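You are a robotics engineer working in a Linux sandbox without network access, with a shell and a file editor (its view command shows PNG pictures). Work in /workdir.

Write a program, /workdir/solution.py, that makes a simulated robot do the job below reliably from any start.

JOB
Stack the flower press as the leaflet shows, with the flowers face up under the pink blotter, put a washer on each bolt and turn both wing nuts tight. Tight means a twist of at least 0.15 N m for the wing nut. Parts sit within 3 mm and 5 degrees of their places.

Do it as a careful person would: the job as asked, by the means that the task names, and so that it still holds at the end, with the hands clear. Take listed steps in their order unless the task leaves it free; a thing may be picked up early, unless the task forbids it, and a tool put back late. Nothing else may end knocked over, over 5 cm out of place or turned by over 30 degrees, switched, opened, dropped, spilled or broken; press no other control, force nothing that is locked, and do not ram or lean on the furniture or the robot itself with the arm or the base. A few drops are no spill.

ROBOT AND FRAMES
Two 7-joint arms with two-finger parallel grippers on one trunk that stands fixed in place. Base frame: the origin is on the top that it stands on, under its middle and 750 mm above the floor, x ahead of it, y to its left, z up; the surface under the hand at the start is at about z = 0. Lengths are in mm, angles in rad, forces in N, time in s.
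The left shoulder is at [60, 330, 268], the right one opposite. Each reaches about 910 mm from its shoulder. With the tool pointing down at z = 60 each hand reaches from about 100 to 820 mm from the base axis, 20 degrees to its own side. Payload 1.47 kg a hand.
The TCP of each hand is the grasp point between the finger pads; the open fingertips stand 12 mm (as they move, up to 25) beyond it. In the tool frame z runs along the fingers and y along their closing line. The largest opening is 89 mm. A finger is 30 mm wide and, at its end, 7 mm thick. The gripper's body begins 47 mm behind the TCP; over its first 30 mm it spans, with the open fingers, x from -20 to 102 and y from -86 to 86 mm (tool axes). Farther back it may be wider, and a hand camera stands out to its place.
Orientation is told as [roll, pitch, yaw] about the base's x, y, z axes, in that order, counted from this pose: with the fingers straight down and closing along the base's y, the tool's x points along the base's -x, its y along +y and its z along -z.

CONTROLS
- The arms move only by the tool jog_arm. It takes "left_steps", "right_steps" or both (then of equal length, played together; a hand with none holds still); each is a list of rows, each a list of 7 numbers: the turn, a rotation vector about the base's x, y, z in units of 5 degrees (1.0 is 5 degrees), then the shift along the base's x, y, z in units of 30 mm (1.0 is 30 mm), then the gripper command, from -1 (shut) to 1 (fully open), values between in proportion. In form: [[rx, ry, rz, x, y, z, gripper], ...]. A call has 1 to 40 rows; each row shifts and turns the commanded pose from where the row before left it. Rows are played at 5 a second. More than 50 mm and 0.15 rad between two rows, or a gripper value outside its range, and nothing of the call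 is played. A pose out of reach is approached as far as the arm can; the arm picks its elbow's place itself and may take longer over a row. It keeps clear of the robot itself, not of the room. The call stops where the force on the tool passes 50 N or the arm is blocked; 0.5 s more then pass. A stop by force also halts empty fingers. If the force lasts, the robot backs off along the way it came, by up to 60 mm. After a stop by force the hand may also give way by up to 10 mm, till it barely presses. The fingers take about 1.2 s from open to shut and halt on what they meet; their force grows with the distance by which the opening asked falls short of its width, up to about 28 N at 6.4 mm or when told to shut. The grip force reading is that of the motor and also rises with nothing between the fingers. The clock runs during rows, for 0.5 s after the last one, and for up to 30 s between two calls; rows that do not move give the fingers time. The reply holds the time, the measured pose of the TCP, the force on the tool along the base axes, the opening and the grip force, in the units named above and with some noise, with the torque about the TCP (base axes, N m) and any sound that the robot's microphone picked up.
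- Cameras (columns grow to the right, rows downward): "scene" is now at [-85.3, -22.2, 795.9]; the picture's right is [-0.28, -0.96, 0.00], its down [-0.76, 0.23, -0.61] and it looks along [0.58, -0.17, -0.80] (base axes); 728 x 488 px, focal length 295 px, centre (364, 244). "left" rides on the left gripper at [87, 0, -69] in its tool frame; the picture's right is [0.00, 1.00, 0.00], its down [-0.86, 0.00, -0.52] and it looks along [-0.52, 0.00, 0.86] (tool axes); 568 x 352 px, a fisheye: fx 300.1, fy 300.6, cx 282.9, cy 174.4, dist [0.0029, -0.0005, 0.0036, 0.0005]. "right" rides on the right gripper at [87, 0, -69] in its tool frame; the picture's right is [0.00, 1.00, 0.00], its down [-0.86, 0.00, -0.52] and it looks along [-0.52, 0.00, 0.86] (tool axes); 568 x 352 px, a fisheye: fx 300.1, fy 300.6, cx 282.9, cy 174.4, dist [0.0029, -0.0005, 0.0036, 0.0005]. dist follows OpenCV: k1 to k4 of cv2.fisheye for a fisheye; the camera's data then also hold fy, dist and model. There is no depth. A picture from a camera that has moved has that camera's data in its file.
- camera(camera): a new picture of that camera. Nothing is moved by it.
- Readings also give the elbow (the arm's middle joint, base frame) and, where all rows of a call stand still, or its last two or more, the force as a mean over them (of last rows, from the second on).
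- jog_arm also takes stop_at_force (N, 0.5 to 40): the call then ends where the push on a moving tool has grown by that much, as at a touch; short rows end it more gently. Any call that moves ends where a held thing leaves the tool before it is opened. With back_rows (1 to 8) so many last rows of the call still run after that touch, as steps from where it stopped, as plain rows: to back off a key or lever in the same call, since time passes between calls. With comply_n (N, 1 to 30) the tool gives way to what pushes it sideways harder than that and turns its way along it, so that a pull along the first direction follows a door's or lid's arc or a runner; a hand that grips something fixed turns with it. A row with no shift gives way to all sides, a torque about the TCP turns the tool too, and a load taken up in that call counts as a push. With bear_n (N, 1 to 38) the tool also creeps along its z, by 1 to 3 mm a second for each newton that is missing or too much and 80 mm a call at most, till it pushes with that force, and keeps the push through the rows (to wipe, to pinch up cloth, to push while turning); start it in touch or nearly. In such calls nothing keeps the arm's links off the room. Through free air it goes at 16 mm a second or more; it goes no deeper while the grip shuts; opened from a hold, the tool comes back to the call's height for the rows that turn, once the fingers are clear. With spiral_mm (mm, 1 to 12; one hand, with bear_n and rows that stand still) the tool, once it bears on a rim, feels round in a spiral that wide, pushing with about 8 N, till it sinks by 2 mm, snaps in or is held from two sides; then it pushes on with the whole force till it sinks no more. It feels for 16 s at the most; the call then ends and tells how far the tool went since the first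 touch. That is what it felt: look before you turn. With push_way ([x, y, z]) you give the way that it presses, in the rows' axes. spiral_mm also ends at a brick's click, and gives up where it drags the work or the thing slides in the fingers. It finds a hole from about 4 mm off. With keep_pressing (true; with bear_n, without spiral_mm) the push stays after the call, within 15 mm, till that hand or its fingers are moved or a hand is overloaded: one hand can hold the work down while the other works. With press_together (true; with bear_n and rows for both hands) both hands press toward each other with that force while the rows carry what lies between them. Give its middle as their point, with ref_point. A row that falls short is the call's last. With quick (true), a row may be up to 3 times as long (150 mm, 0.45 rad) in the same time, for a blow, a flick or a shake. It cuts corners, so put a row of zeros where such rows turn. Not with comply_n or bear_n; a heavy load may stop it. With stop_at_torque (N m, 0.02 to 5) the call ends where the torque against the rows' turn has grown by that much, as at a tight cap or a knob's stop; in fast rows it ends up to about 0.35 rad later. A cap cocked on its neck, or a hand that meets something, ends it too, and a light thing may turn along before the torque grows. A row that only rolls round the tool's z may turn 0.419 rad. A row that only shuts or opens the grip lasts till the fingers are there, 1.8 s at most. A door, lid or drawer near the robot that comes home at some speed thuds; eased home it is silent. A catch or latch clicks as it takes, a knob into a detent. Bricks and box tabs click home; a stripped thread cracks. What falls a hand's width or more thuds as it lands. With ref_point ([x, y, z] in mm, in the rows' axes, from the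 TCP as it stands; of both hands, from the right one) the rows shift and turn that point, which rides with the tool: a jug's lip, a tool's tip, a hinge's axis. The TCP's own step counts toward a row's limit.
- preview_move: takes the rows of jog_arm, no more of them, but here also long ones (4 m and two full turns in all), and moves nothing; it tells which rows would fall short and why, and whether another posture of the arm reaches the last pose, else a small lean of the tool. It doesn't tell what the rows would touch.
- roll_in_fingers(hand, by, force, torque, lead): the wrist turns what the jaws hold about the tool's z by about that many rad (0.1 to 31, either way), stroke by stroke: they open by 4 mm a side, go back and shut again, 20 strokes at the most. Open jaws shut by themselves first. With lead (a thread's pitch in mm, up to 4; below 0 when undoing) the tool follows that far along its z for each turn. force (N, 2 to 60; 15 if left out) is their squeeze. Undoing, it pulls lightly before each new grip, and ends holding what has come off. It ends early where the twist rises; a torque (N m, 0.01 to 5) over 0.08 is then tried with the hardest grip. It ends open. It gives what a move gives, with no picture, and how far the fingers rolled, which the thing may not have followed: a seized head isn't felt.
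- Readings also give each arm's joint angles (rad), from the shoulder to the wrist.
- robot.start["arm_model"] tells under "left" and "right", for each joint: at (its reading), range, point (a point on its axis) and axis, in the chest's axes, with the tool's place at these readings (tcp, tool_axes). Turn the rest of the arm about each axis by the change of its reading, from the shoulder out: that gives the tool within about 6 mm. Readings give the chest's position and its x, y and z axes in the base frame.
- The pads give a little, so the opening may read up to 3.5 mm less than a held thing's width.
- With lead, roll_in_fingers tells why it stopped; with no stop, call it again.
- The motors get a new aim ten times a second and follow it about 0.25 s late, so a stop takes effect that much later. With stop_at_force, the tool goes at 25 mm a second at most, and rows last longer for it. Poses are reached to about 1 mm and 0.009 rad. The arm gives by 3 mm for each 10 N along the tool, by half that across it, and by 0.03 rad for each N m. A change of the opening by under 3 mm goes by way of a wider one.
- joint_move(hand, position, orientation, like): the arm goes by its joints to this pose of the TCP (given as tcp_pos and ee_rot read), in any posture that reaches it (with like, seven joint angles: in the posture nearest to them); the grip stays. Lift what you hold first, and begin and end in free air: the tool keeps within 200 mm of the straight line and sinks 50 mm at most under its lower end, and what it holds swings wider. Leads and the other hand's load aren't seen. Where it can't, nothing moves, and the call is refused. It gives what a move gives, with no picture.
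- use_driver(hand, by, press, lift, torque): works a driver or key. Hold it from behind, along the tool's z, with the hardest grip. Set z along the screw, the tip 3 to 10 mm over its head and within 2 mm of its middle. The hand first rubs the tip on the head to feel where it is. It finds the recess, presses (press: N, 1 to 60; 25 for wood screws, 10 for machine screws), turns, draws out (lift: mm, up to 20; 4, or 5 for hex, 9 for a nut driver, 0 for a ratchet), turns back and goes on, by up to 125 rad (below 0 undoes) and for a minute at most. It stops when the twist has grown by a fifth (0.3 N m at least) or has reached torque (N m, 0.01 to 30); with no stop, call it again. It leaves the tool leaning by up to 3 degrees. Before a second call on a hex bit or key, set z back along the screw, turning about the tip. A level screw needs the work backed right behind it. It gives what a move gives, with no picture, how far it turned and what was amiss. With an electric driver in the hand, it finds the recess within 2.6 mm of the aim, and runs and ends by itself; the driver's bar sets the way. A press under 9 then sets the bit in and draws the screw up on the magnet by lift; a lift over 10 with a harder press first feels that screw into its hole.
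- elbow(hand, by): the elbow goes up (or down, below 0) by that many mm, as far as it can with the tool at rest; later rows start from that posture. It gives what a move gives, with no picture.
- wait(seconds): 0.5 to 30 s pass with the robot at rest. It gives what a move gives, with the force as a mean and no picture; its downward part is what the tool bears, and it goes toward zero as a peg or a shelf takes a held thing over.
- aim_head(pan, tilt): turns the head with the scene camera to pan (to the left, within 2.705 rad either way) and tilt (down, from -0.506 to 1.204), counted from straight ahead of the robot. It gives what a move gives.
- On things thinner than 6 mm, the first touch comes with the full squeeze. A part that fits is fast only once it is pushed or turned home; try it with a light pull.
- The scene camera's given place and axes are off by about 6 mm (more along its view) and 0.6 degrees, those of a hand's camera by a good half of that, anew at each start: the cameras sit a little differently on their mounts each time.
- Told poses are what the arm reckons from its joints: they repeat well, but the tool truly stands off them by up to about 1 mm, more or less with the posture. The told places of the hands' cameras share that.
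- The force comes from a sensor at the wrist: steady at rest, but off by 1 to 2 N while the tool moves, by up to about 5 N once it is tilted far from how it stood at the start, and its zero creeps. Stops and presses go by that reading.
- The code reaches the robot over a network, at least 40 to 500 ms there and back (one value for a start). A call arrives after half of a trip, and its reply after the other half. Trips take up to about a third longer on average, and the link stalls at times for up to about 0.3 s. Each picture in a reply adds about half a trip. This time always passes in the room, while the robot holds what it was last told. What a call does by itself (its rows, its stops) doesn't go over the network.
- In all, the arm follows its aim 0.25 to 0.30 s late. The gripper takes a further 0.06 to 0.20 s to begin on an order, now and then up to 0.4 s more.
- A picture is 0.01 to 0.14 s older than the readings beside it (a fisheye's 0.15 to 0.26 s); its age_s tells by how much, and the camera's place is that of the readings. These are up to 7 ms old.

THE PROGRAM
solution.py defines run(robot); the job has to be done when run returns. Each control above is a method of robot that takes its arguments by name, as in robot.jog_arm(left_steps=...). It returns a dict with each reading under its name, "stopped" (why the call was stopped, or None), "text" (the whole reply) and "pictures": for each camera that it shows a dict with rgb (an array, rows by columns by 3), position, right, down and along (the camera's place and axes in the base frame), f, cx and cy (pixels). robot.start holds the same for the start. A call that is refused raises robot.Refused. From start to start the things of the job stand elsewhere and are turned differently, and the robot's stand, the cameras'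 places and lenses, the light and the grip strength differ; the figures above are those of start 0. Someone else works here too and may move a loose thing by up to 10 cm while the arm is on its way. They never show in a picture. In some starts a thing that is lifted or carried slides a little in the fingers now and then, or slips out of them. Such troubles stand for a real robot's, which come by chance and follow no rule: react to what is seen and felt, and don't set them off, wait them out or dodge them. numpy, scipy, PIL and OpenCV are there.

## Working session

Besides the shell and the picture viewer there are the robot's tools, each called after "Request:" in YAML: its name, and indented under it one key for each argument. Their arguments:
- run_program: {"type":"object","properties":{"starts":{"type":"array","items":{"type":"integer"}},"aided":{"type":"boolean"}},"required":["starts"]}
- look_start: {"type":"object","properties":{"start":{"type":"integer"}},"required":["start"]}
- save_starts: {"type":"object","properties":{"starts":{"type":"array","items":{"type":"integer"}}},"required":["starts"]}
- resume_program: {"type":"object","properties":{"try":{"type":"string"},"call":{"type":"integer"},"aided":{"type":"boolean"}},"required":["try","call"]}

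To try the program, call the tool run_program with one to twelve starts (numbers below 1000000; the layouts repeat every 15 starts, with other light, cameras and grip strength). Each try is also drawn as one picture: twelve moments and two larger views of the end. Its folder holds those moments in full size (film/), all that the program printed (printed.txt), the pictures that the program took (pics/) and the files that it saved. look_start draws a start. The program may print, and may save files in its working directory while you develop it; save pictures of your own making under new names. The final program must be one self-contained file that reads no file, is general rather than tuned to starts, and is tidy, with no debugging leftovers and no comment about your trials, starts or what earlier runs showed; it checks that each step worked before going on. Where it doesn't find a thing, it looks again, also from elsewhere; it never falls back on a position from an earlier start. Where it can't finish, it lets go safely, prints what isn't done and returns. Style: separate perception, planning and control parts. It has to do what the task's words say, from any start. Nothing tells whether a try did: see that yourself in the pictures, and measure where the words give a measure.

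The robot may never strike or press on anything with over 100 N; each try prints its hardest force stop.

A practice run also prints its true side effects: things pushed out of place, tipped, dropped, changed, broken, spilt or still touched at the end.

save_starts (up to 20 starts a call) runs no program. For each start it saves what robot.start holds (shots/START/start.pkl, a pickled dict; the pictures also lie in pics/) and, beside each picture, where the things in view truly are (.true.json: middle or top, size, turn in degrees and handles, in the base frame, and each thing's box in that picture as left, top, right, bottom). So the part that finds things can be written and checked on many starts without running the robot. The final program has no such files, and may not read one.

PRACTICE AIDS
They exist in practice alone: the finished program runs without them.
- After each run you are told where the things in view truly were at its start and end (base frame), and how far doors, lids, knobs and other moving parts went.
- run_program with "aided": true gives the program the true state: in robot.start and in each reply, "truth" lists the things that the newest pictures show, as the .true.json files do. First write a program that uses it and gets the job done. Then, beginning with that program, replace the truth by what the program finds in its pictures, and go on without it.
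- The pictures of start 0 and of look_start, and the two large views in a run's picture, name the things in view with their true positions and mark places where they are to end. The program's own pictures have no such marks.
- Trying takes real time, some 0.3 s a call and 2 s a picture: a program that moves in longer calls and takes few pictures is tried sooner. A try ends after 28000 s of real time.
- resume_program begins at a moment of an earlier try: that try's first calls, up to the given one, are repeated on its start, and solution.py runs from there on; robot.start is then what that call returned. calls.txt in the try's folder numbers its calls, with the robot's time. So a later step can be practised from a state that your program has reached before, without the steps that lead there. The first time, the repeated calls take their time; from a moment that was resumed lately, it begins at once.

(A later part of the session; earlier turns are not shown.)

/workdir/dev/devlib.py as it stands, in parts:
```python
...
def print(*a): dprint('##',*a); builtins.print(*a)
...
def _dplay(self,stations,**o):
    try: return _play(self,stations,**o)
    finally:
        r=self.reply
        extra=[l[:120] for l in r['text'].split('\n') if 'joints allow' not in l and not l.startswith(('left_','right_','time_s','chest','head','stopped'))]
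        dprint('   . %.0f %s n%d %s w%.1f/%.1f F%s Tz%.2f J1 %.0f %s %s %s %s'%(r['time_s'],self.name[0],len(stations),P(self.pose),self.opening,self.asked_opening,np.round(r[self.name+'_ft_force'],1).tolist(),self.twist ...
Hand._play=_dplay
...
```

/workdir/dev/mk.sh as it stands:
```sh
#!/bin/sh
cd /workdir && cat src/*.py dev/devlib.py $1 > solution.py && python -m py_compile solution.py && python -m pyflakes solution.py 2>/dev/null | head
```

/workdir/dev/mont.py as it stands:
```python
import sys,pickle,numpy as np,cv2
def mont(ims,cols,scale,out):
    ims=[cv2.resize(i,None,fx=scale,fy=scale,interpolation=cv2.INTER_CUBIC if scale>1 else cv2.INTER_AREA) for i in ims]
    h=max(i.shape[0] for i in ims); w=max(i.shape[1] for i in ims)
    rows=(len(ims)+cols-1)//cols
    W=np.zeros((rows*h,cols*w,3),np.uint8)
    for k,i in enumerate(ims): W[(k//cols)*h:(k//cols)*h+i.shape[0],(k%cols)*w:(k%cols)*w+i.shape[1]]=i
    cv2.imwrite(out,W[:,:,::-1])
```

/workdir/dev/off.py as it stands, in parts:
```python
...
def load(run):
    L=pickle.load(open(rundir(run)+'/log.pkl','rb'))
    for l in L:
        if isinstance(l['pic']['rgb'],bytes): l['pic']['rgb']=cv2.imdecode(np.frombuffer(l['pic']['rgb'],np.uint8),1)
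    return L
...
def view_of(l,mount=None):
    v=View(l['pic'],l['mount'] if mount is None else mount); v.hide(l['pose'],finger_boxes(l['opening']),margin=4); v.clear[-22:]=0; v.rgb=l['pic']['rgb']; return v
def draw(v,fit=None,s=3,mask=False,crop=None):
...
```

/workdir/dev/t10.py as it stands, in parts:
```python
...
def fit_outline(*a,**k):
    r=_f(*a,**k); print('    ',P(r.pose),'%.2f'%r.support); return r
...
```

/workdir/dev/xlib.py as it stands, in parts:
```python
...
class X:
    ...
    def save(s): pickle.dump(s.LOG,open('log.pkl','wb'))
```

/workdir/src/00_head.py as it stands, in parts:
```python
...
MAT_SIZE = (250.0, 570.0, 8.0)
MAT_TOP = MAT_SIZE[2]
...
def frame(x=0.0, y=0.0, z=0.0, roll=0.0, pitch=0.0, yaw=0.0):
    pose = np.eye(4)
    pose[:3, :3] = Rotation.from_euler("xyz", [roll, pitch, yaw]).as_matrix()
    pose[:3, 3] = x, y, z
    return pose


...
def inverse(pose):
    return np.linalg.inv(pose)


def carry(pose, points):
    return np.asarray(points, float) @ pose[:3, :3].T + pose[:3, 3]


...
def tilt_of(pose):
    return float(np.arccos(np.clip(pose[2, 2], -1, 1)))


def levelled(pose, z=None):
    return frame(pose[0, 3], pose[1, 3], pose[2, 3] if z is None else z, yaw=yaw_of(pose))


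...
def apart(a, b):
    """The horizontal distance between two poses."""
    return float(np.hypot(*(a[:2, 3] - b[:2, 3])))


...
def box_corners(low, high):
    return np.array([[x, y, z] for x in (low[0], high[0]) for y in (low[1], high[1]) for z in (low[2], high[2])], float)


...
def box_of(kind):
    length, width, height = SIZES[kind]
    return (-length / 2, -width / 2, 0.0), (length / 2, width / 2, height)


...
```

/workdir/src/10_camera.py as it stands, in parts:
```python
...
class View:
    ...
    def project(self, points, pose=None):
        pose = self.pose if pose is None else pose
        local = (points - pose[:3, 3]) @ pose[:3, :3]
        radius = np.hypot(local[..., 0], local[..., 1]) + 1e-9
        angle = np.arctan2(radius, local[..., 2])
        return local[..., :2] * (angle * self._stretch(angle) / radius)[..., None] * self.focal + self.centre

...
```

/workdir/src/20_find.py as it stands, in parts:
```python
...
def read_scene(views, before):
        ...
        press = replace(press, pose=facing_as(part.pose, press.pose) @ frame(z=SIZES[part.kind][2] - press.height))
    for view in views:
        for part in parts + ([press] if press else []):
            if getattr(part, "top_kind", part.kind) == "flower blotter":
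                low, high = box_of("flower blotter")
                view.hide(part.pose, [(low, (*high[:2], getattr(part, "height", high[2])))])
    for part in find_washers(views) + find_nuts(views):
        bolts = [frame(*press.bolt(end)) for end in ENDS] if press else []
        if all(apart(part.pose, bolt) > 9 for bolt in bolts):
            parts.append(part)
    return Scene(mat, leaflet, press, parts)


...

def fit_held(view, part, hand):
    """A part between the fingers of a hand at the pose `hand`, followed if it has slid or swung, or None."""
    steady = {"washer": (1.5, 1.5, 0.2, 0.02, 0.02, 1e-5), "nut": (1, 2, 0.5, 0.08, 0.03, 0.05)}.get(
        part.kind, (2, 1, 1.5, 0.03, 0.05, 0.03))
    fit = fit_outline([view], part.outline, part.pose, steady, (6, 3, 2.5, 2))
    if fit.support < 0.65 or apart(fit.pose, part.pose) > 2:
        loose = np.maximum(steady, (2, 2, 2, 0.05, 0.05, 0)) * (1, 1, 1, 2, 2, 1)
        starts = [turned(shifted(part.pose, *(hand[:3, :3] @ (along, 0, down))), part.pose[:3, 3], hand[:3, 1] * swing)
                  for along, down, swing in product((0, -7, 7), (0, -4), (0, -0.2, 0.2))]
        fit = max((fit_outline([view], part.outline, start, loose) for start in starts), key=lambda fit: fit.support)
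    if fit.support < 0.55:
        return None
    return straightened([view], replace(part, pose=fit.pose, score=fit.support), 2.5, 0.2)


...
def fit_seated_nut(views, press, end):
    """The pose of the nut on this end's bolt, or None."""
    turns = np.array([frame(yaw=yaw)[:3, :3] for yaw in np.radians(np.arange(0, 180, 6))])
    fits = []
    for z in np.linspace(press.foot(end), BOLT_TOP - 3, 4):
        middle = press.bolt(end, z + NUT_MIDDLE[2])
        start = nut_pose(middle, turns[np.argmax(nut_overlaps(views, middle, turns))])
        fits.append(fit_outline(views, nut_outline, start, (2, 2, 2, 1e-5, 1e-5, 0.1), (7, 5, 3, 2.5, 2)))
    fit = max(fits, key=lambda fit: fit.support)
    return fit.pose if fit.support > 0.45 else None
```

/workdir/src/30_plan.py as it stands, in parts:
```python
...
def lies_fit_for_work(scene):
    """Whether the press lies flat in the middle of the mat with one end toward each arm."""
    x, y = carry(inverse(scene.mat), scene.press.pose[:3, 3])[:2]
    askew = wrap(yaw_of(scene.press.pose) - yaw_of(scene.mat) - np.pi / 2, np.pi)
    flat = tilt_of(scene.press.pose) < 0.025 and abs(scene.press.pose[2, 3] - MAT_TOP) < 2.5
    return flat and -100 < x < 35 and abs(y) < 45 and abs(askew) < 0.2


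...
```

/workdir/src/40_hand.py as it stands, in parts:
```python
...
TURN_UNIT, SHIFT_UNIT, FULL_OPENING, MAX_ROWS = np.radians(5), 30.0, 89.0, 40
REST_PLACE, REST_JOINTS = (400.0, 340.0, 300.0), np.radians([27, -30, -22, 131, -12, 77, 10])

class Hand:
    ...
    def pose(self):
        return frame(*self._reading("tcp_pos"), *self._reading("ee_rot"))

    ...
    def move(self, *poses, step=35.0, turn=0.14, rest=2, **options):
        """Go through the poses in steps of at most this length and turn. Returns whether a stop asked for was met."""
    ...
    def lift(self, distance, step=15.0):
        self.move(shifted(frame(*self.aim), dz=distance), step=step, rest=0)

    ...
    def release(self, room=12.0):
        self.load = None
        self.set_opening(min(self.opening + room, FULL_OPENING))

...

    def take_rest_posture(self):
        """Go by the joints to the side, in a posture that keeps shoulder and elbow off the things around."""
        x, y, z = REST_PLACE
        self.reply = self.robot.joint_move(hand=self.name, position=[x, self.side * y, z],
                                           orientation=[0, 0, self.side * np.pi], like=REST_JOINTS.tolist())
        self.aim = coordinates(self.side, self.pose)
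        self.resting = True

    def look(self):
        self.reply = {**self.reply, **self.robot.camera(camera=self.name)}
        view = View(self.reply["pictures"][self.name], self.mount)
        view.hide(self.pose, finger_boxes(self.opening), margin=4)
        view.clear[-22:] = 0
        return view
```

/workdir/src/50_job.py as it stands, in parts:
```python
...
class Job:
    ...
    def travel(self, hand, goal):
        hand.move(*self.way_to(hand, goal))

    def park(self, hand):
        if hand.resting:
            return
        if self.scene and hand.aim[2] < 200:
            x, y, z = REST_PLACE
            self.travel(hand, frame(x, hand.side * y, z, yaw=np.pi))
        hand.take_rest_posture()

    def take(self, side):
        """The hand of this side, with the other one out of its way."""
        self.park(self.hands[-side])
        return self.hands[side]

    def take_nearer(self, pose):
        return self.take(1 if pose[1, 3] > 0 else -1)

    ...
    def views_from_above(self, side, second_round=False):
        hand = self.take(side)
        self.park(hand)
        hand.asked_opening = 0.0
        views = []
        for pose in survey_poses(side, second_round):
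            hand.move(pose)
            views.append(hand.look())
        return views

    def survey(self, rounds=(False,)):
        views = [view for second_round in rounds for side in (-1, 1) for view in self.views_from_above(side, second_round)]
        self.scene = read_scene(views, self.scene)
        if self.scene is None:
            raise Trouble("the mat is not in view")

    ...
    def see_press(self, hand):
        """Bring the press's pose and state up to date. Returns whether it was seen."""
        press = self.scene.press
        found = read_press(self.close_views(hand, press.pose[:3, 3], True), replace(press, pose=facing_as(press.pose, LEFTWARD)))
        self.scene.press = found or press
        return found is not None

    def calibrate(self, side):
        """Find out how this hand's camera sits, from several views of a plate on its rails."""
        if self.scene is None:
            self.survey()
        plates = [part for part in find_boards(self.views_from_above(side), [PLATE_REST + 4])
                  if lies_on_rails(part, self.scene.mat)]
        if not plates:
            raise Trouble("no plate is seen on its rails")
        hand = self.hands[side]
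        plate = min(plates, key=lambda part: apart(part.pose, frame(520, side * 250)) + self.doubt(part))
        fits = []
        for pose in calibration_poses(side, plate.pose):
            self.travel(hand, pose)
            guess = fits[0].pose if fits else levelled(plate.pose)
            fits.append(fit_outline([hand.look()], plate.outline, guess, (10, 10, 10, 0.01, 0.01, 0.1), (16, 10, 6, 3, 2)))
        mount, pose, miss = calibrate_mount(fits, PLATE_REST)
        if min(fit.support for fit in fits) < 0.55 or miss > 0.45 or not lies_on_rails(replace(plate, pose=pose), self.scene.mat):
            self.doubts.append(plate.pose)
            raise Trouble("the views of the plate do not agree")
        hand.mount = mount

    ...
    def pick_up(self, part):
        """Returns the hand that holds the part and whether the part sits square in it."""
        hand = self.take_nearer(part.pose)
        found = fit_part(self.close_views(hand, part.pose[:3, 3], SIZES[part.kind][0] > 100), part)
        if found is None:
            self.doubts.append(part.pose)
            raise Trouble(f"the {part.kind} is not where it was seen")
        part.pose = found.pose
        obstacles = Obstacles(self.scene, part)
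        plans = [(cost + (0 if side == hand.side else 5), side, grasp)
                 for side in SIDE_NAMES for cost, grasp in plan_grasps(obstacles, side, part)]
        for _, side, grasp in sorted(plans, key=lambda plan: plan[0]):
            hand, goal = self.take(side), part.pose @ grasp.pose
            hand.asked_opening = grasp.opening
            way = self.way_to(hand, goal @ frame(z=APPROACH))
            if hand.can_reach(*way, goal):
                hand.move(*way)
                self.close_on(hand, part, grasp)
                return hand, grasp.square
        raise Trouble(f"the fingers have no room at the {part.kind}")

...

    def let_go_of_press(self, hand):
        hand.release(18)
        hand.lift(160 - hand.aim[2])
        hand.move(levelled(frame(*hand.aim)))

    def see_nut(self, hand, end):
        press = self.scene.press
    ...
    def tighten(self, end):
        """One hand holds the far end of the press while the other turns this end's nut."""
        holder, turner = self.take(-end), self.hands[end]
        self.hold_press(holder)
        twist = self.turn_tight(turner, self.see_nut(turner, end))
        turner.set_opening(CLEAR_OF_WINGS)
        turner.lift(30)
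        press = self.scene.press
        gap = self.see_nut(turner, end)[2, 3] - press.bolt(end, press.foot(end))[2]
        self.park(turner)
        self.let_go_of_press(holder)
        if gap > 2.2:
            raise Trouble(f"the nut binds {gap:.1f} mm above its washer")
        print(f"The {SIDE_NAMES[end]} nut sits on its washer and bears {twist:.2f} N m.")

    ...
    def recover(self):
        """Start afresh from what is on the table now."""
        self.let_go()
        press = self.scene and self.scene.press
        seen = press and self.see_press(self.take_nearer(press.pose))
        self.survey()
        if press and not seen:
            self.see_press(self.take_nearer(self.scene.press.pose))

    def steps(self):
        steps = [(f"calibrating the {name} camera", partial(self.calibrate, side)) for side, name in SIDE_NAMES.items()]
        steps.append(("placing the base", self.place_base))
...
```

```bash
cd /workdir; cat dev/arm.py dev/arm3.py; python - <<'E'
import pickle,glob,numpy as np
s=pickle.load(open(sorted(glob.glob('/workdir/shots/*/start.pkl'))[0],'rb'))
for h in('left','right'):
    m=s['arm_model'][h]
    print(h)
    for k,v in m.items(): 
        if isinstance(v,list) and isinstance(v[0],dict):
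            for j in v: print('  ',j)
        else: print('  ',k,v)
E
grep -n "blocked" -B6 runs/015_start3/out.txt | sed "s/\[\"[^]]*joints allow.*//" | cut -c1-250 | head -30
```

```text
exec(open('/workdir/dev/off.py').read())
ST=pickle.load(open('/workdir/shots/0/start.pkl','rb'))
class Arm:
    def __init__(s,name,q=None):
        m=ST['arm_model'][name]; s.side=1 if name=='left' else -1
        s.at=np.array(m['at']); s.p=np.array(m['point'])+[0,0,268]; s.a=unit(np.array(m['axis'])); s.T0=frame(*(np.array(m['tcp'])+[0,0,268])); s.rng=np.array(m['range']); s.q=s.at.copy() if q is None else np.radians(q)
    def fk(s,q):
        T=np.eye(4); ps=[];ax=[]
        for i in range(7):
            ps.append(carry(T,s.p[i])); ax.append(T[:3,:3]@s.a[i])
            R=np.eye(4); R[:3,:3]=cv2.Rodrigues(s.a[i]*(q[i]-s.at[i]))[0]; R[:3,3]=s.p[i]-R[:3,:3]@s.p[i]; T=T@R
        return T@s.T0,np.array(ps),np.array(ax)
    def step(s,G):
        for _ in range(4):
            T,ps,ax=s.fk(s.q); J=np.vstack([np.cross(ax,T[:3,3]-ps).T/1000,ax.T])
            e=np.r_[(G[:3,3]-T[:3,3])/1000,Rotation.from_matrix(G[:3,:3]@T[:3,:3].T).as_rotvec()]
            s.q=s.q+J.T@np.linalg.solve(J@J.T+1e-5*np.eye(6),e)
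    def co(s,p):
        r=Rotation.from_matrix(p[:3,:3]).as_euler('xyz'); m=middle_yaw(s.side,p); return np.r_[p[:3,3],r[:2],m+wrap(r[2]-m)]
    def move(s,G,a=None):
        a=s.co(s.fk(s.q)[0]) if a is None else a; b=s.co(G); out=[]
        for t in np.linspace(0,1,30)[1:]: s.step(frame(*(a+(b-a)*t))); out.append(np.r_[np.degrees(s.q),s.fk(s.q)[1][3]])
        return np.array(out)
def eye_at(x,y,z,pitch,yaw): return frame(x,y,z,pitch=np.radians(pitch),yaw=yaw)@frame(87,0,-69)
R=np.radians
if __name__=='__main__':
    A=Arm('left',[76,-45,-48,124,-32,90,-143]); a=np.array([412,297,319,0,0,0.])
    for i,p in enumerate((frame(520,330,240,yaw=R(180)),eye_at(500,290,320,25,np.pi),frame(364,300,100,yaw=R(270)),frame(364,300,100,yaw=R(180)),frame(364,300,100,yaw=R(90)),frame(270,345,100,yaw=R(90)),frame(270,345,100,yaw=R(180)),frame(270,345,100,yaw=R(270)),frame(430,160,100,yaw=R(90)),frame(430,160,70,pitch=R(60),yaw=R(90)),frame(520,330,240,yaw=R(180)))):
        print(i,np.round(A.move(p,a if i==0 else None)[-1]).astype(int).tolist())
exec(open('/workdir/dev/arm2.py').read().split("park=frame")[0])
for park in (frame(360,340,300,yaw=np.pi),frame(400,340,300,yaw=np.pi)):
  for j1 in (25,35):
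    q=posture(park,j1); A=Arm('left'); print('nominal',np.round(np.degrees(q)).tolist(),np.round(A.fk(q)[1][3]))
    for x in (375,435,475):
      for y in (-20,60,174):
        A.q=q.copy(); p=frame(x,y,36,pitch=R(60),yaw=R(90))
        o=np.vstack([A.move(frame(x,y,140,yaw=R(90))),A.move(shifted(p,dz=100)),A.move(p)]); e=o[-1]
        o=np.vstack([o,A.move(shifted(p,dz=100)),A.move(frame(x,y,140,yaw=R(90))),A.move(park)])
        if x==435 or j1==25 and park[0,3]<380: print('  ',x,y,'minJ1 %d maxY %d'%(o[:,0].min(),o[:,8].max()),np.round(e).astype(int).tolist(),'back',np.round(o[-1,:3]).astype(int).tolist())
left
   at [1.35036, -0.58189, -1.11439, 2.13297, -0.5332, 1.32785, -2.68973]
   range [[-3.05433, 3.05433], [-2.02458, 2.05949], [-3.05433, 3.05433], [-0.05236, 3.15905], [-3.05433, 3.05433], [-1.65806, 3.10669], [-3.05433, 3.05433]]
   point [[60.0, 330.0, 0.0], [60.0, 330.0, 0.0], [24.8, 487.1, 244.8], [75.0, 478.6, 257.5], [405.7, 361.9, 240.0], [405.7, 361.9, 240.0], [474.1, 328.7, 143.0]]
   axis [[0.0, 0.0, -1.0], [0.9758, 0.2187, 0.0], [0.1202, -0.5363, -0.8354], [0.2661, 0.8281, -0.4933], [-0.8733, 0.4238, 0.2403], [0.4365, 0.8997, 0.0], [-0.0002, 0.0001, 1.0]]
   slides [False, False, False, False, False, False, False]
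   tcp [474.2, 328.7, -6.8]
   tool_axes [[-1.0, 0.0, -0.0002], [0.0, 1.0, -0.0001], [0.0002, -0.0001, -1.0]]
right
   at [-1.34425, 0.5524, 1.61984, 1.86, -0.56671, 1.35054, -2.7194]
   range [[-3.05433, 3.05433], [-2.02458, 2.05949], [-3.05433, 3.05433], [-0.05236, 3.15905], [-3.05433, 3.05433], [-1.65806, 3.10669], [-3.05433, 3.05433]]
   point [[60.0, -330.0, 0.0], [60.0, -330.0, 0.0], [94.5, -479.8, 249.5], [145.1, -465.9, 250.8], [480.1, -361.1, 239.9], [480.1, -361.1, 239.9], [549.4, -329.9, 142.9]]
   axis [[0.0, 0.0, 1.0], [0.9745, 0.2245, 0.0], [0.1178, -0.5113, 0.8513], [-0.2388, 0.8175, 0.524], [0.8902, 0.3998, -0.2182], [-0.4097, 0.9122, 0.0001], [0.0002, 0.0003, -1.0]]
   slides [False, False, False, False, False, False, False]
   tcp [549.5, -329.9, -6.9]
   tool_axes [[-1.0, 0.0001, -0.0002], [0.0001, 1.0, 0.0003], [0.0002, 0.0003, -1.0]]
261-   . 325 l n16 (427.5 9.8 139.3 | 0.1 -0.2 180.0) w0.0/0.0 F[-0.1, -0.4, -0.3] Tz0.00 J1 77 ['travel', 'close_views']   
262-   pic 67 left ['close_views', 'see_press']
263-   . 327 l n7 (427.0 -90.2 138.9 | 0.1 -0.3 180.0) w0.0/0.0 F[-0.3, -0.4, 0.1] Tz0.01 J1 78 ['travel', 'close_views']   
264-   pic 68 left ['close_views', 'see_press']
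265- > read_press #39 PRESS (435.2 -40.3 8.0 | 1.1 -0.2 90.0) L3 w[] n[] s0.86 cpu 0.1
266-===== layer 4, the spacer t 326.8 real 254
267:   . 331 l n18 (400.4 314.1 289.0 | 0.2 -0.2 180.0) w0.0/0.0 F[-0.2, -0.4, -0.3] Tz0.00 J1 60 ['travel', 'park']  stopped in row 16 (left hand): the arm was blocked (forearm on something outside); the com 
268:## Trouble with layer 4, the spacer: the left hand was stopped in row 16 (left hand): the arm was blocked (forearm on something outside); the commanded pose is now the measured one.
```

```bash
cd /workdir; cat > dev/t11.py <<'E'
exec(open('/workdir/dev/off.py').read())
from PIL import Image
L=load('015_start1')
ims=[]
for k in (133,134,135,136):
    v=view_of(L[k]); im=draw(v,None,1,False).copy()
    p=v.project(np.array([208.7,-582.8,0])); cv2.circle(im,(int(p[0]),int(p[1])),12,(255,0,0),1)
    ims.append(im)
Image.fromarray(np.vstack([np.hstack(ims[:2]),np.hstack(ims[2:])])).save('pics/a.png')
print(L[0]['truth'][:3])
E
python dev/t11.py
```

```text
[{'name': 'flower press base', 'centre': [384.0, 58.0, 35.0], 'size': [150.0, 52.0, 54.0], 'yaw': -150.0, 'tilt': 0, 'foot_top_z': [8.0, 62.0]}, {'name': 'corrugated spacer', 'centre': [536.0, -135.0, 18.0], 'size': [148.0, 50.0, 4.0], 'yaw': 90.0, 'tilt': 0, 'foot_top_z': [16.0, 20.0]}, {'name': 'flower blotter', 'centre': [364.0, 255.0, 18.0], 'size': [148.0, 50.0, 4.0], 'yaw': 90.0, 'tilt': 0, 'foot_top_z': [16.0, 20.0]}]
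```

View /workdir/pics/a.png

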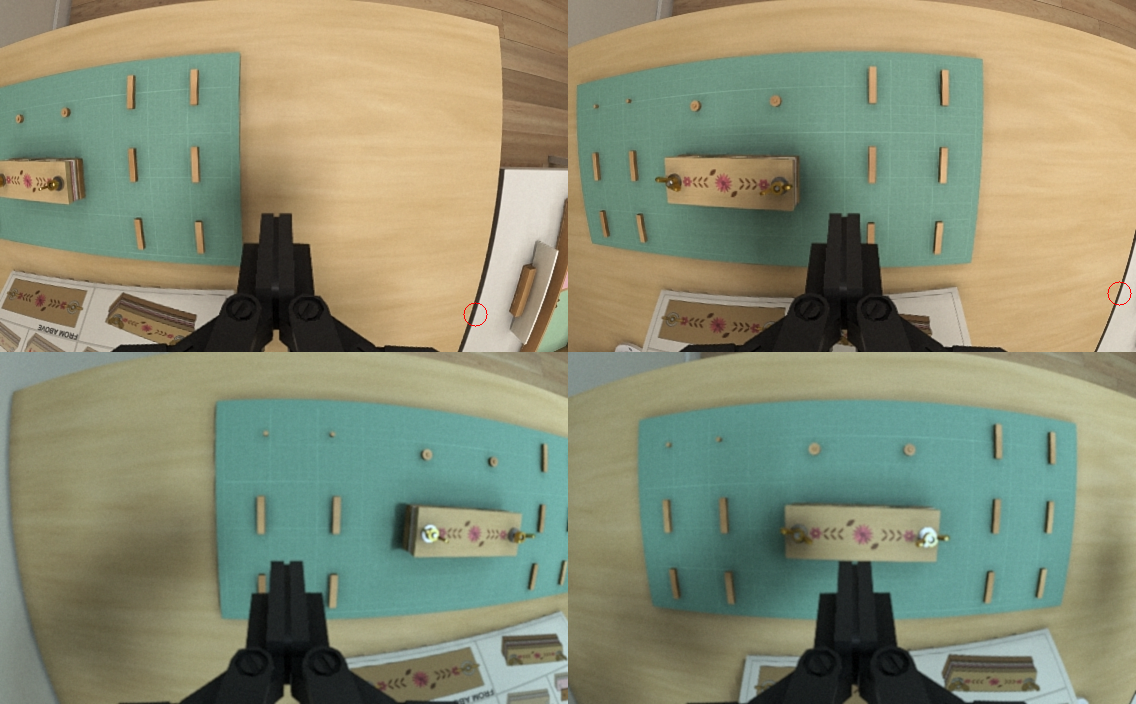

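```bash
cd /workdir; python - <<'E'
def sub(f,a,b):
    s=open(f).read(); assert s.count(a)==1,(f,a,s.count(a)); open(f,'w').write(s.replace(a,b))
J='src/50_job.py'; F='src/20_find.py'; PL='src/30_plan.py'
sub(J,'''    def park(self, hand):
        if hand.resting:
            return
        if self.scene and hand.aim[2] < 200:
            x, y, z = REST_PLACE
            self.travel(hand, frame(x, hand.side * y, z, yaw=np.pi))
        hand.take_rest_posture()

    def take(self, side):
        """The hand of this side, with the other one out of its way."""
        self.park(self.hands[-side])
        return self.hands[side]
''','''    def take(self, side):
        """The hand of this side in its rest posture, with the other one out of its way."""
        for hand in (self.hands[-side], self.hands[side]):
            hand.park()
        return self.hands[side]
''')
sub(J,'''        hand = self.take(side)
        self.park(hand)
''','''        hand = self.take(side)
''')
sub(J,'''            hand, goal = self.take(side), part.pose @ grasp.pose
''','''            hand, goal = hand if side == hand.side else self.take(side), part.pose @ grasp.pose
''')
sub(J,'''            guess = fits[0].pose if fits else levelled(plate.pose)
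            fits.append(fit_outline([hand.look()], plate.outline, guess, (10, 10, 10, 0.01, 0.01, 0.1), (16, 10, 6, 3, 2)))
''','''            fits.append(fit_level_plate(hand.look(), replace(plate, pose=fits[0].pose) if fits else plate))
''')
sub(J,'''    def let_go_of_press(self, hand):
        hand.release(18)
        hand.lift(160 - hand.aim[2])
        hand.move(levelled(frame(*hand.aim)))

''','')
sub(J,'''        self.park(turner)
        self.let_go_of_press(holder)
''','''        turner.park()
        holder.release(18)
        holder.park()
''')
sub(J,'''            self.park(hand)

    @static''','''            hand.park()

    @static''')
sub(J,'''        press = self.scene and self.scene.press
        seen = press and self.see_press(self.take_nearer(press.pose))
        self.survey()
        if press and not seen:
            self.see_press(self.take_nearer(self.scene.press.pose))
''','''        press = self.scene and self.scene.press
        in_place = press and self.see_press(self.take_nearer(press.pose)) and self.scene.press
        self.survey()
        if in_place:
            self.scene.press = in_place
        elif press:
            self.see_press(self.take_nearer(self.scene.press.pose))
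''')
sub('src/40_hand.py','''    def take_rest_posture(self):
        """Go by the joints to the side, in a posture that keeps shoulder and elbow off the things around."""
        x, y, z = REST_PLACE
''','''    def park(self):
        """Go up, then by the joints to the side, in a posture that keeps shoulder and elbow off the things around."""
        if self.resting:
            return
        if self.aim[2] < FREE_HEIGHT - 10:
            self.lift(FREE_HEIGHT - self.aim[2], step=25.0)
        x, y, z = REST_PLACE
''')
sub('src/40_hand.py','''REST_PLACE, REST_JOINTS =''','''FREE_HEIGHT = 210.0
REST_PLACE, REST_JOINTS =''')
sub(F,'''def fit_held(view''','''def fit_level_plate(view, plate):
    """A plate's fit in one view of a camera whose place is known only roughly."""
    starts = [levelled(plate.pose) @ frame(x, y) for x, y in product((0, -9, 9), repeat=2)]
    fits = [fit_outline([view], plate.outline, start, (10, 10, 10, 0.01, 0.01, 0.1), (12, 6, 3, 2)) for start in starts]
    return max(fits, key=lambda fit: fit.support)


def fit_held(view''')
sub(F,'''        if all(apart(part.pose, bolt) > 9 for bolt in bolts):
            parts.append(part)
''','''        if all(apart(part.pose, bolt) > 9 for bolt in bolts):
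            parts.append(part)
    parts = [part for part in parts if abs(carry(inverse(mat), part.pose[:3, 3])[1]) < MAT_SIZE[1] / 2 + 150]
''')
sub(F,"return fit.pose if fit.support > 0.45 else None","return fit.pose if fit.support > 0.5 else None")
sub(PL,'''    flat = tilt_of(scene.press.pose) < 0.025 and abs(scene.press.pose[2, 3] - MAT_TOP) < 2.5
''','''    flat = np.abs(carry(scene.press.pose, box_corners(*box_of("base"))[::2])[:, 2] - MAT_TOP).max() < 3
''')
sub('dev/devlib.py',"Tz%.2f J1 %.0f %s","Tz%.2f J1 %.0f ey %.0f %s")
sub('dev/devlib.py',"np.degrees(r[self.name+'_joint angles'][0]),","np.degrees(r[self.name+'_joint angles'][0]),r[self.name+'_elbow'][1],")
E
grep -n "self.park\|take_rest" src/*.py; dev/mk.sh
```

```text
(no output)
```

Request:
run_program:
  starts: [0,2,4,7,10,13]
  aided: true

```text
start 0: the program ran to its end; ended at 801 s after 499 calls; force stops 0; side effects: none; picture: runs/016_start0/film.png
truly, at the start (base frame, mm): flower press base middle [344.0, 52.0, 35.0], turned -76.0 degrees; corrugated spacer middle [534.0, -170.0, 18.0], turned 89.0 degrees; flower blotter middle [367.0, 222.0, 18.0], turned 89.0 degrees; plain blotter middle [453.0, 221.0, 18.0], turned 89.0 degrees; corrugated spacer middle [362.0, -168.0, 18.0], turned 89.0 degrees; flower press top middle [448.0, -169.0, 21.0], turned 89.0 degrees; thick washer middle [520.0, -25.0, 17.0], turned 89.0 degrees; thick washer middle [521.0, 75.0, 17.0], turned 89.0 degrees; wing nut middle [554.0, 236.0, 17.0], turned -30.0 degrees; wing nut middle [630.0, 97.0, 9.0], turned 175.0 degrees; pressing board middle [450.0, 26.0, 9.0], turned 89.0 degrees; press leaflet middle [175.0, 60.0, 133.0], turned 90.0 degrees
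truly, at the end (base frame, mm): flower press base middle [436.0, 27.0, 35.0], turned -90.0 degrees; corrugated spacer middle [437.0, 27.0, 24.0], turned 89.0 degrees; flower blotter middle [436.0, 28.0, 28.0], turned 90.0 degrees; plain blotter middle [436.0, 28.0, 32.0], turned 90.0 degrees; corrugated spacer middle [369.0, -34.0, 10.0], turned 92.0 degrees; flower press top middle [448.0, -169.0, 21.0], turned 89.0 degrees; thick washer middle [520.0, -25.0, 17.0], turned 89.0 degrees; thick washer middle [521.0, 75.0, 17.0], turned 89.0 degrees; wing nut middle [554.0, 236.0, 17.0], turned -30.0 degrees; wing nut middle [630.0, 97.0, 9.0], turned 175.0 degrees; press leaflet middle [175.0, 60.0, 133.0], turned 90.0 degrees; pressing board middle [450.0, 26.0, 9.0], turned 89.0 degrees
Trouble with placing the base: the base is not to be seen.
Trouble with layer 1, the spacer: the spacer slipped out of the fingers.
Trouble with layer 1, the spacer: the spacer has moved.
Trouble with layer 1, the spacer: a finger met something on its way to the spacer.
Trouble with layer 4, the spacer: the fingers have no room at the spacer.
Trouble with layer 4, the spacer: the fingers have no room at the spacer.
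Trouble with layer 4, the spacer: the fingers have no room at the spacer.
Trouble with layer 4, the spacer: the fingers have no room at the spacer.
Trouble with layer 4, the spacer: the fingers have no room at the spacer.
Trouble with layer 4, the spacer: the fingers have no room at the spacer.
Trouble with layer 4, the spacer: the fingers have no room at the spacer.
Not done: layer 4, the spacer; layer 5, the top; the left washer; the right washer; starting the left nut; starting the right nut; tightening the left nut; tightening the right nut; trying the left nut again; the last look.

start 2: the program ran to its end; ended at 1673 s after 728 calls; force stops 0; side effects: none; picture: runs/016_start2/film.png
truly, at the start (base frame, mm): flower press base middle [412.0, -13.0, 35.0], turned 20.0 degrees; corrugated spacer middle [564.0, -231.0, 18.0], turned 93.0 degrees; flower blotter middle [369.0, 148.0, 18.0], turned 93.0 degrees; plain blotter middle [455.0, 153.0, 18.0], turned 93.0 degrees; corrugated spacer middle [392.0, -241.0, 18.0], turned 93.0 degrees; flower press top middle [478.0, -236.0, 21.0], turned 93.0 degrees; thick washer middle [539.0, -87.0, 17.0], turned 93.0 degrees; thick washer middle [533.0, 13.0, 17.0], turned 93.0 degrees; wing nut middle [552.0, -48.0, 17.0], turned 35.0 degrees; wing nut middle [592.0, 111.0, 10.0], turned -151.0 degrees; pressing board middle [466.0, -42.0, 9.0], turned 93.0 degrees; press leaflet middle [188.0, -28.0, 133.0], turned 89.0 degrees
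truly, at the end (base frame, mm): flower press base middle [447.0, -43.0, 35.0], turned 85.0 degrees; corrugated spacer middle [447.0, -43.0, 36.0], turned 85.0 degrees; flower blotter middle [447.0, -43.0, 28.0], turned 85.0 degrees; plain blotter middle [447.0, -43.0, 32.0], turned 84.0 degrees; corrugated spacer middle [446.0, -43.0, 24.0], turned 85.0 degrees; flower press top middle [447.0, -43.0, 42.0], turned 85.0 degrees; thick washer middle [441.0, -104.0, 49.0], turned 26.0 degrees; thick washer middle [452.0, 19.0, 49.0], turned 48.0 degrees; wing nut middle [452.0, 19.0, 59.0], turned -169.0 degrees; wing nut middle [441.0, -104.0, 59.0], turned 50.0 degrees; pressing board middle [467.0, -42.0, 9.0], turned 93.0 degrees; press leaflet middle [188.0, -28.0, 133.0], turned 89.0 degrees
Trouble with layer 1, the spacer: it does not lie flat on the stack.
Trouble with starting the left nut: the nut has moved.
Trouble with starting the left nut: it is not on the bolt.
The left nut sits on its washer and bears 0.35 N m.
The right nut sits on its washer and bears 0.36 N m.
The left nut sits on its washer and bears 0.39 N m.
The press is stacked and tight.

start 4: the program ran to its end; ended at 1726 s after 821 calls; force stops 0; side effects: none; picture: runs/016_start4/film.png
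truly, at the start (base frame, mm): flower press base middle [595.0, 139.0, 32.0], turned 82.0 degrees; corrugated spacer middle [536.0, -285.0, 18.0], turned 90.0 degrees; flower blotter middle [364.0, 105.0, 18.0], turned 90.0 degrees; plain blotter middle [450.0, 105.0, 18.0], turned 90.0 degrees; corrugated spacer middle [364.0, -285.0, 18.0], turned 90.0 degrees; flower press top middle [450.0, -285.0, 21.0], turned 90.0 degrees; thick washer middle [520.0, -140.0, 17.0], turned 90.0 degrees; thick washer middle [520.0, -40.0, 17.0], turned 90.0 degrees; wing nut middle [613.0, -14.0, 9.0], turned -57.0 degrees; wing nut middle [465.0, -107.0, 17.0], turned 147.0 degrees; pressing board middle [450.0, -90.0, 9.0], turned 90.0 degrees; press leaflet middle [204.0, 16.0, 133.0], turned 88.0 degrees
truly, at the end (base frame, mm): flower press base middle [383.0, -95.0, 35.0], turned 85.0 degrees; corrugated spacer middle [383.0, -94.0, 36.0], turned 85.0 degrees; flower blotter middle [383.0, -94.0, 28.0], turned 85.0 degrees; plain blotter middle [384.0, -94.0, 32.0], turned 85.0 degrees; corrugated spacer middle [384.0, -95.0, 24.0], turned 85.0 degrees; flower press top middle [383.0, -95.0, 42.0], turned 85.0 degrees; thick washer middle [378.0, -156.0, 49.0], turned 113.0 degrees; thick washer middle [389.0, -32.0, 49.0], turned 129.0 degrees; wing nut middle [378.0, -156.0, 59.0], turned 179.0 degrees; wing nut middle [389.0, -33.0, 59.0], turned -41.0 degrees; pressing board middle [450.0, -90.0, 9.0], turned 90.0 degrees; press leaflet middle [204.0, 16.0, 133.0], turned 88.0 degrees
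Trouble with starting the left nut: the nut has moved.
Trouble with starting the left nut: the nut slipped out of the fingers.
Trouble with starting the left nut: the fingers have no room at the nut.
The left nut sits on its washer and bears 0.46 N m.
The right nut sits on its washer and bears 0.44 N m.
The left nut sits on its washer and bears 0.36 N m.
The press is stacked and tight.

start 7: the program ran to its end; ended at 680 s after 328 calls; force stops 0; side effects: none; picture: runs/016_start7/film.png
truly, at the start (base frame, mm): flower press base middle [360.0, -115.0, 34.0], turned -4.0 degrees; corrugated spacer middle [536.0, -235.0, 18.0], turned 90.0 degrees; flower blotter middle [364.0, 155.0, 18.0], turned 90.0 degrees; plain blotter middle [450.0, 155.0, 18.0], turned 90.0 degrees; corrugated spacer middle [364.0, -235.0, 18.0], turned 90.0 degrees; flower press top middle [450.0, -235.0, 21.0], turned 90.0 degrees; thick washer middle [520.0, -90.0, 17.0], turned 90.0 degrees; thick washer middle [520.0, 10.0, 17.0], turned 90.0 degrees; wing nut middle [528.0, 70.0, 17.0], turned 73.0 degrees; wing nut middle [560.0, -120.0, 17.0], turned -70.0 degrees; pressing board middle [450.0, -40.0, 9.0], turned 90.0 degrees; press leaflet middle [175.0, -40.0, 133.0], turned 90.0 degrees
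truly, at the end (base frame, mm): flower press base middle [360.0, -115.0, 34.0], turned -4.0 degrees; corrugated spacer middle [536.0, -235.0, 18.0], turned 90.0 degrees; flower blotter middle [364.0, 155.0, 18.0], turned 90.0 degrees; plain blotter middle [450.0, 155.0, 18.0], turned 90.0 degrees; corrugated spacer middle [364.0, -235.0, 18.0], turned 90.0 degrees; flower press top middle [450.0, -235.0, 21.0], turned 90.0 degrees; thick washer middle [520.0, -90.0, 17.0], turned 90.0 degrees; thick washer middle [520.0, 10.0, 17.0], turned 90.0 degrees; wing nut middle [528.0, 70.0, 17.0], turned 73.0 degrees; wing nut middle [560.0, -120.0, 17.0], turned -70.0 degrees; pressing board middle [450.0, -40.0, 9.0], turned 90.0 degrees; press leaflet middle [175.0, -40.0, 133.0], turned 90.0 degrees
Trouble with placing the base: the base is not to be seen.
Trouble with placing the base: the base is not to be seen.
Trouble with placing the base: the base is not to be seen.
Trouble with placing the base: the base is not to be seen.
Trouble with placing the base: the base is not to be seen.
Trouble with placing the base: the base is not to be seen.
Trouble with placing the base: the base is not to be seen.
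Not done: placing the base; layer 1, the spacer; layer 2, the flower blotter; layer 3, the pink blotter; layer 4, the spacer; layer 5, the top; the left washer; the right washer; starting the left nut; starting the right nut; tightening the left nut; tightening the right nut; trying the left nut again; the last look.

start 10: the program ran to its end; ended at 1268 s after 674 calls; force stops 0; side effects: none; picture: runs/016_start10/film.png
truly, at the start (base frame, mm): flower press base middle [427.0, 49.0, 35.0], turned 11.0 degrees; corrugated spacer middle [562.0, -107.0, 18.0], turned 92.0 degrees; flower blotter middle [374.0, 276.0, 18.0], turned 92.0 degrees; plain blotter middle [460.0, 279.0, 18.0], turned 92.0 degrees; corrugated spacer middle [390.0, -114.0, 18.0], turned 92.0 degrees; flower press top middle [476.0, -110.0, 21.0], turned 92.0 degrees; thick washer middle [540.0, 37.0, 17.0], turned 92.0 degrees; thick washer middle [536.0, 137.0, 17.0], turned 92.0 degrees; wing nut middle [380.0, 142.0, 17.0], turned -29.0 degrees; wing nut middle [306.0, 44.0, 9.0], turned 73.0 degrees; pressing board middle [468.0, 84.0, 9.0], turned 92.0 degrees; press leaflet middle [173.0, 23.0, 133.0], turned 92.0 degrees
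truly, at the end (base frame, mm): flower press base middle [462.0, 82.0, 35.0], turned -89.0 degrees; corrugated spacer middle [461.0, 82.0, 36.0], turned 91.0 degrees; flower blotter middle [463.0, 83.0, 28.0], turned 91.0 degrees; plain blotter middle [462.0, 82.0, 32.0], turned 91.0 degrees; corrugated spacer middle [462.0, 82.0, 24.0], turned 91.0 degrees; flower press top middle [462.0, 83.0, 42.0], turned 91.0 degrees; thick washer middle [463.0, 20.0, 49.0], turned 145.0 degrees; thick washer middle [461.0, 144.0, 49.0], turned 67.0 degrees; wing nut middle [461.0, 144.0, 59.0], turned 133.0 degrees; wing nut middle [463.0, 20.0, 59.0], turned -74.0 degrees; pressing board middle [468.0, 85.0, 9.0], turned 92.0 degrees; press leaflet middle [173.0, 23.0, 133.0], turned 92.0 degrees
Trouble with layer 1, the spacer: it does not lie flat on the stack.
Trouble with starting the left nut: the nut has moved.
The left nut sits on its washer and bears 0.33 N m.
The right nut sits on its washer and bears 0.40 N m.
The left nut sits on its washer and bears 0.33 N m.
The press is stacked and tight.

start 13: the program ran to its end; ended at 967 s after 512 calls; force stops 0; side effects: none; picture: runs/016_start13/film.png
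truly, at the start (base frame, mm): flower press base middle [415.0, 10.0, 35.0], turned 90.0 degrees; corrugated spacer middle [536.0, -185.0, 18.0], turned 90.0 degrees; flower blotter middle [364.0, 205.0, 18.0], turned 90.0 degrees; plain blotter middle [450.0, 205.0, 18.0], turned 90.0 degrees; corrugated spacer middle [364.0, -185.0, 18.0], turned 90.0 degrees; flower press top middle [450.0, -185.0, 21.0], turned 90.0 degrees; thick washer middle [520.0, -40.0, 17.0], turned 90.0 degrees; thick washer middle [520.0, 60.0, 17.0], turned 90.0 degrees; wing nut middle [317.0, 17.0, 12.0], turned -155.0 degrees; wing nut middle [474.0, 60.0, 17.0], turned -133.0 degrees; pressing board middle [450.0, 10.0, 9.0], turned 90.0 degrees; press leaflet middle [178.0, -7.0, 133.0], turned 89.0 degrees
truly, at the end (base frame, mm): flower press base middle [395.0, 10.0, 35.0], turned 89.0 degrees; corrugated spacer middle [396.0, 9.0, 24.0], turned 89.0 degrees; flower blotter middle [396.0, 10.0, 28.0], turned 89.0 degrees; plain blotter middle [396.0, 10.0, 32.0], turned 89.0 degrees; corrugated spacer middle [396.0, 10.0, 36.0], turned 89.0 degrees; flower press top middle [396.0, 10.0, 42.0], turned 89.0 degrees; thick washer middle [395.0, -53.0, 49.0], turned 129.0 degrees; thick washer middle [397.0, 71.0, 49.0], turned 49.0 degrees; wing nut middle [308.0, 31.0, 5.0], turned -120.0 degrees; wing nut middle [396.0, 72.0, 65.0], turned 108.0 degrees; pressing board middle [450.0, 10.0, 9.0], turned 90.0 degrees
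Trouble with starting the right nut: the fingers missed the nut.
Trouble with starting the right nut: the fingers missed the nut.
Trouble with starting the right nut: the fingers have no room at the nut.
Trouble with starting the right nut: the fingers have no room at the nut.
Trouble with starting the right nut: the fingers have no room at the nut.
Trouble with starting the right nut: the fingers have no room at the nut.
Trouble with starting the right nut: the fingers have no room at the nut.
Not done: starting the right nut; tightening the left nut; tightening the right nut; trying the left nut again; the last look.
```

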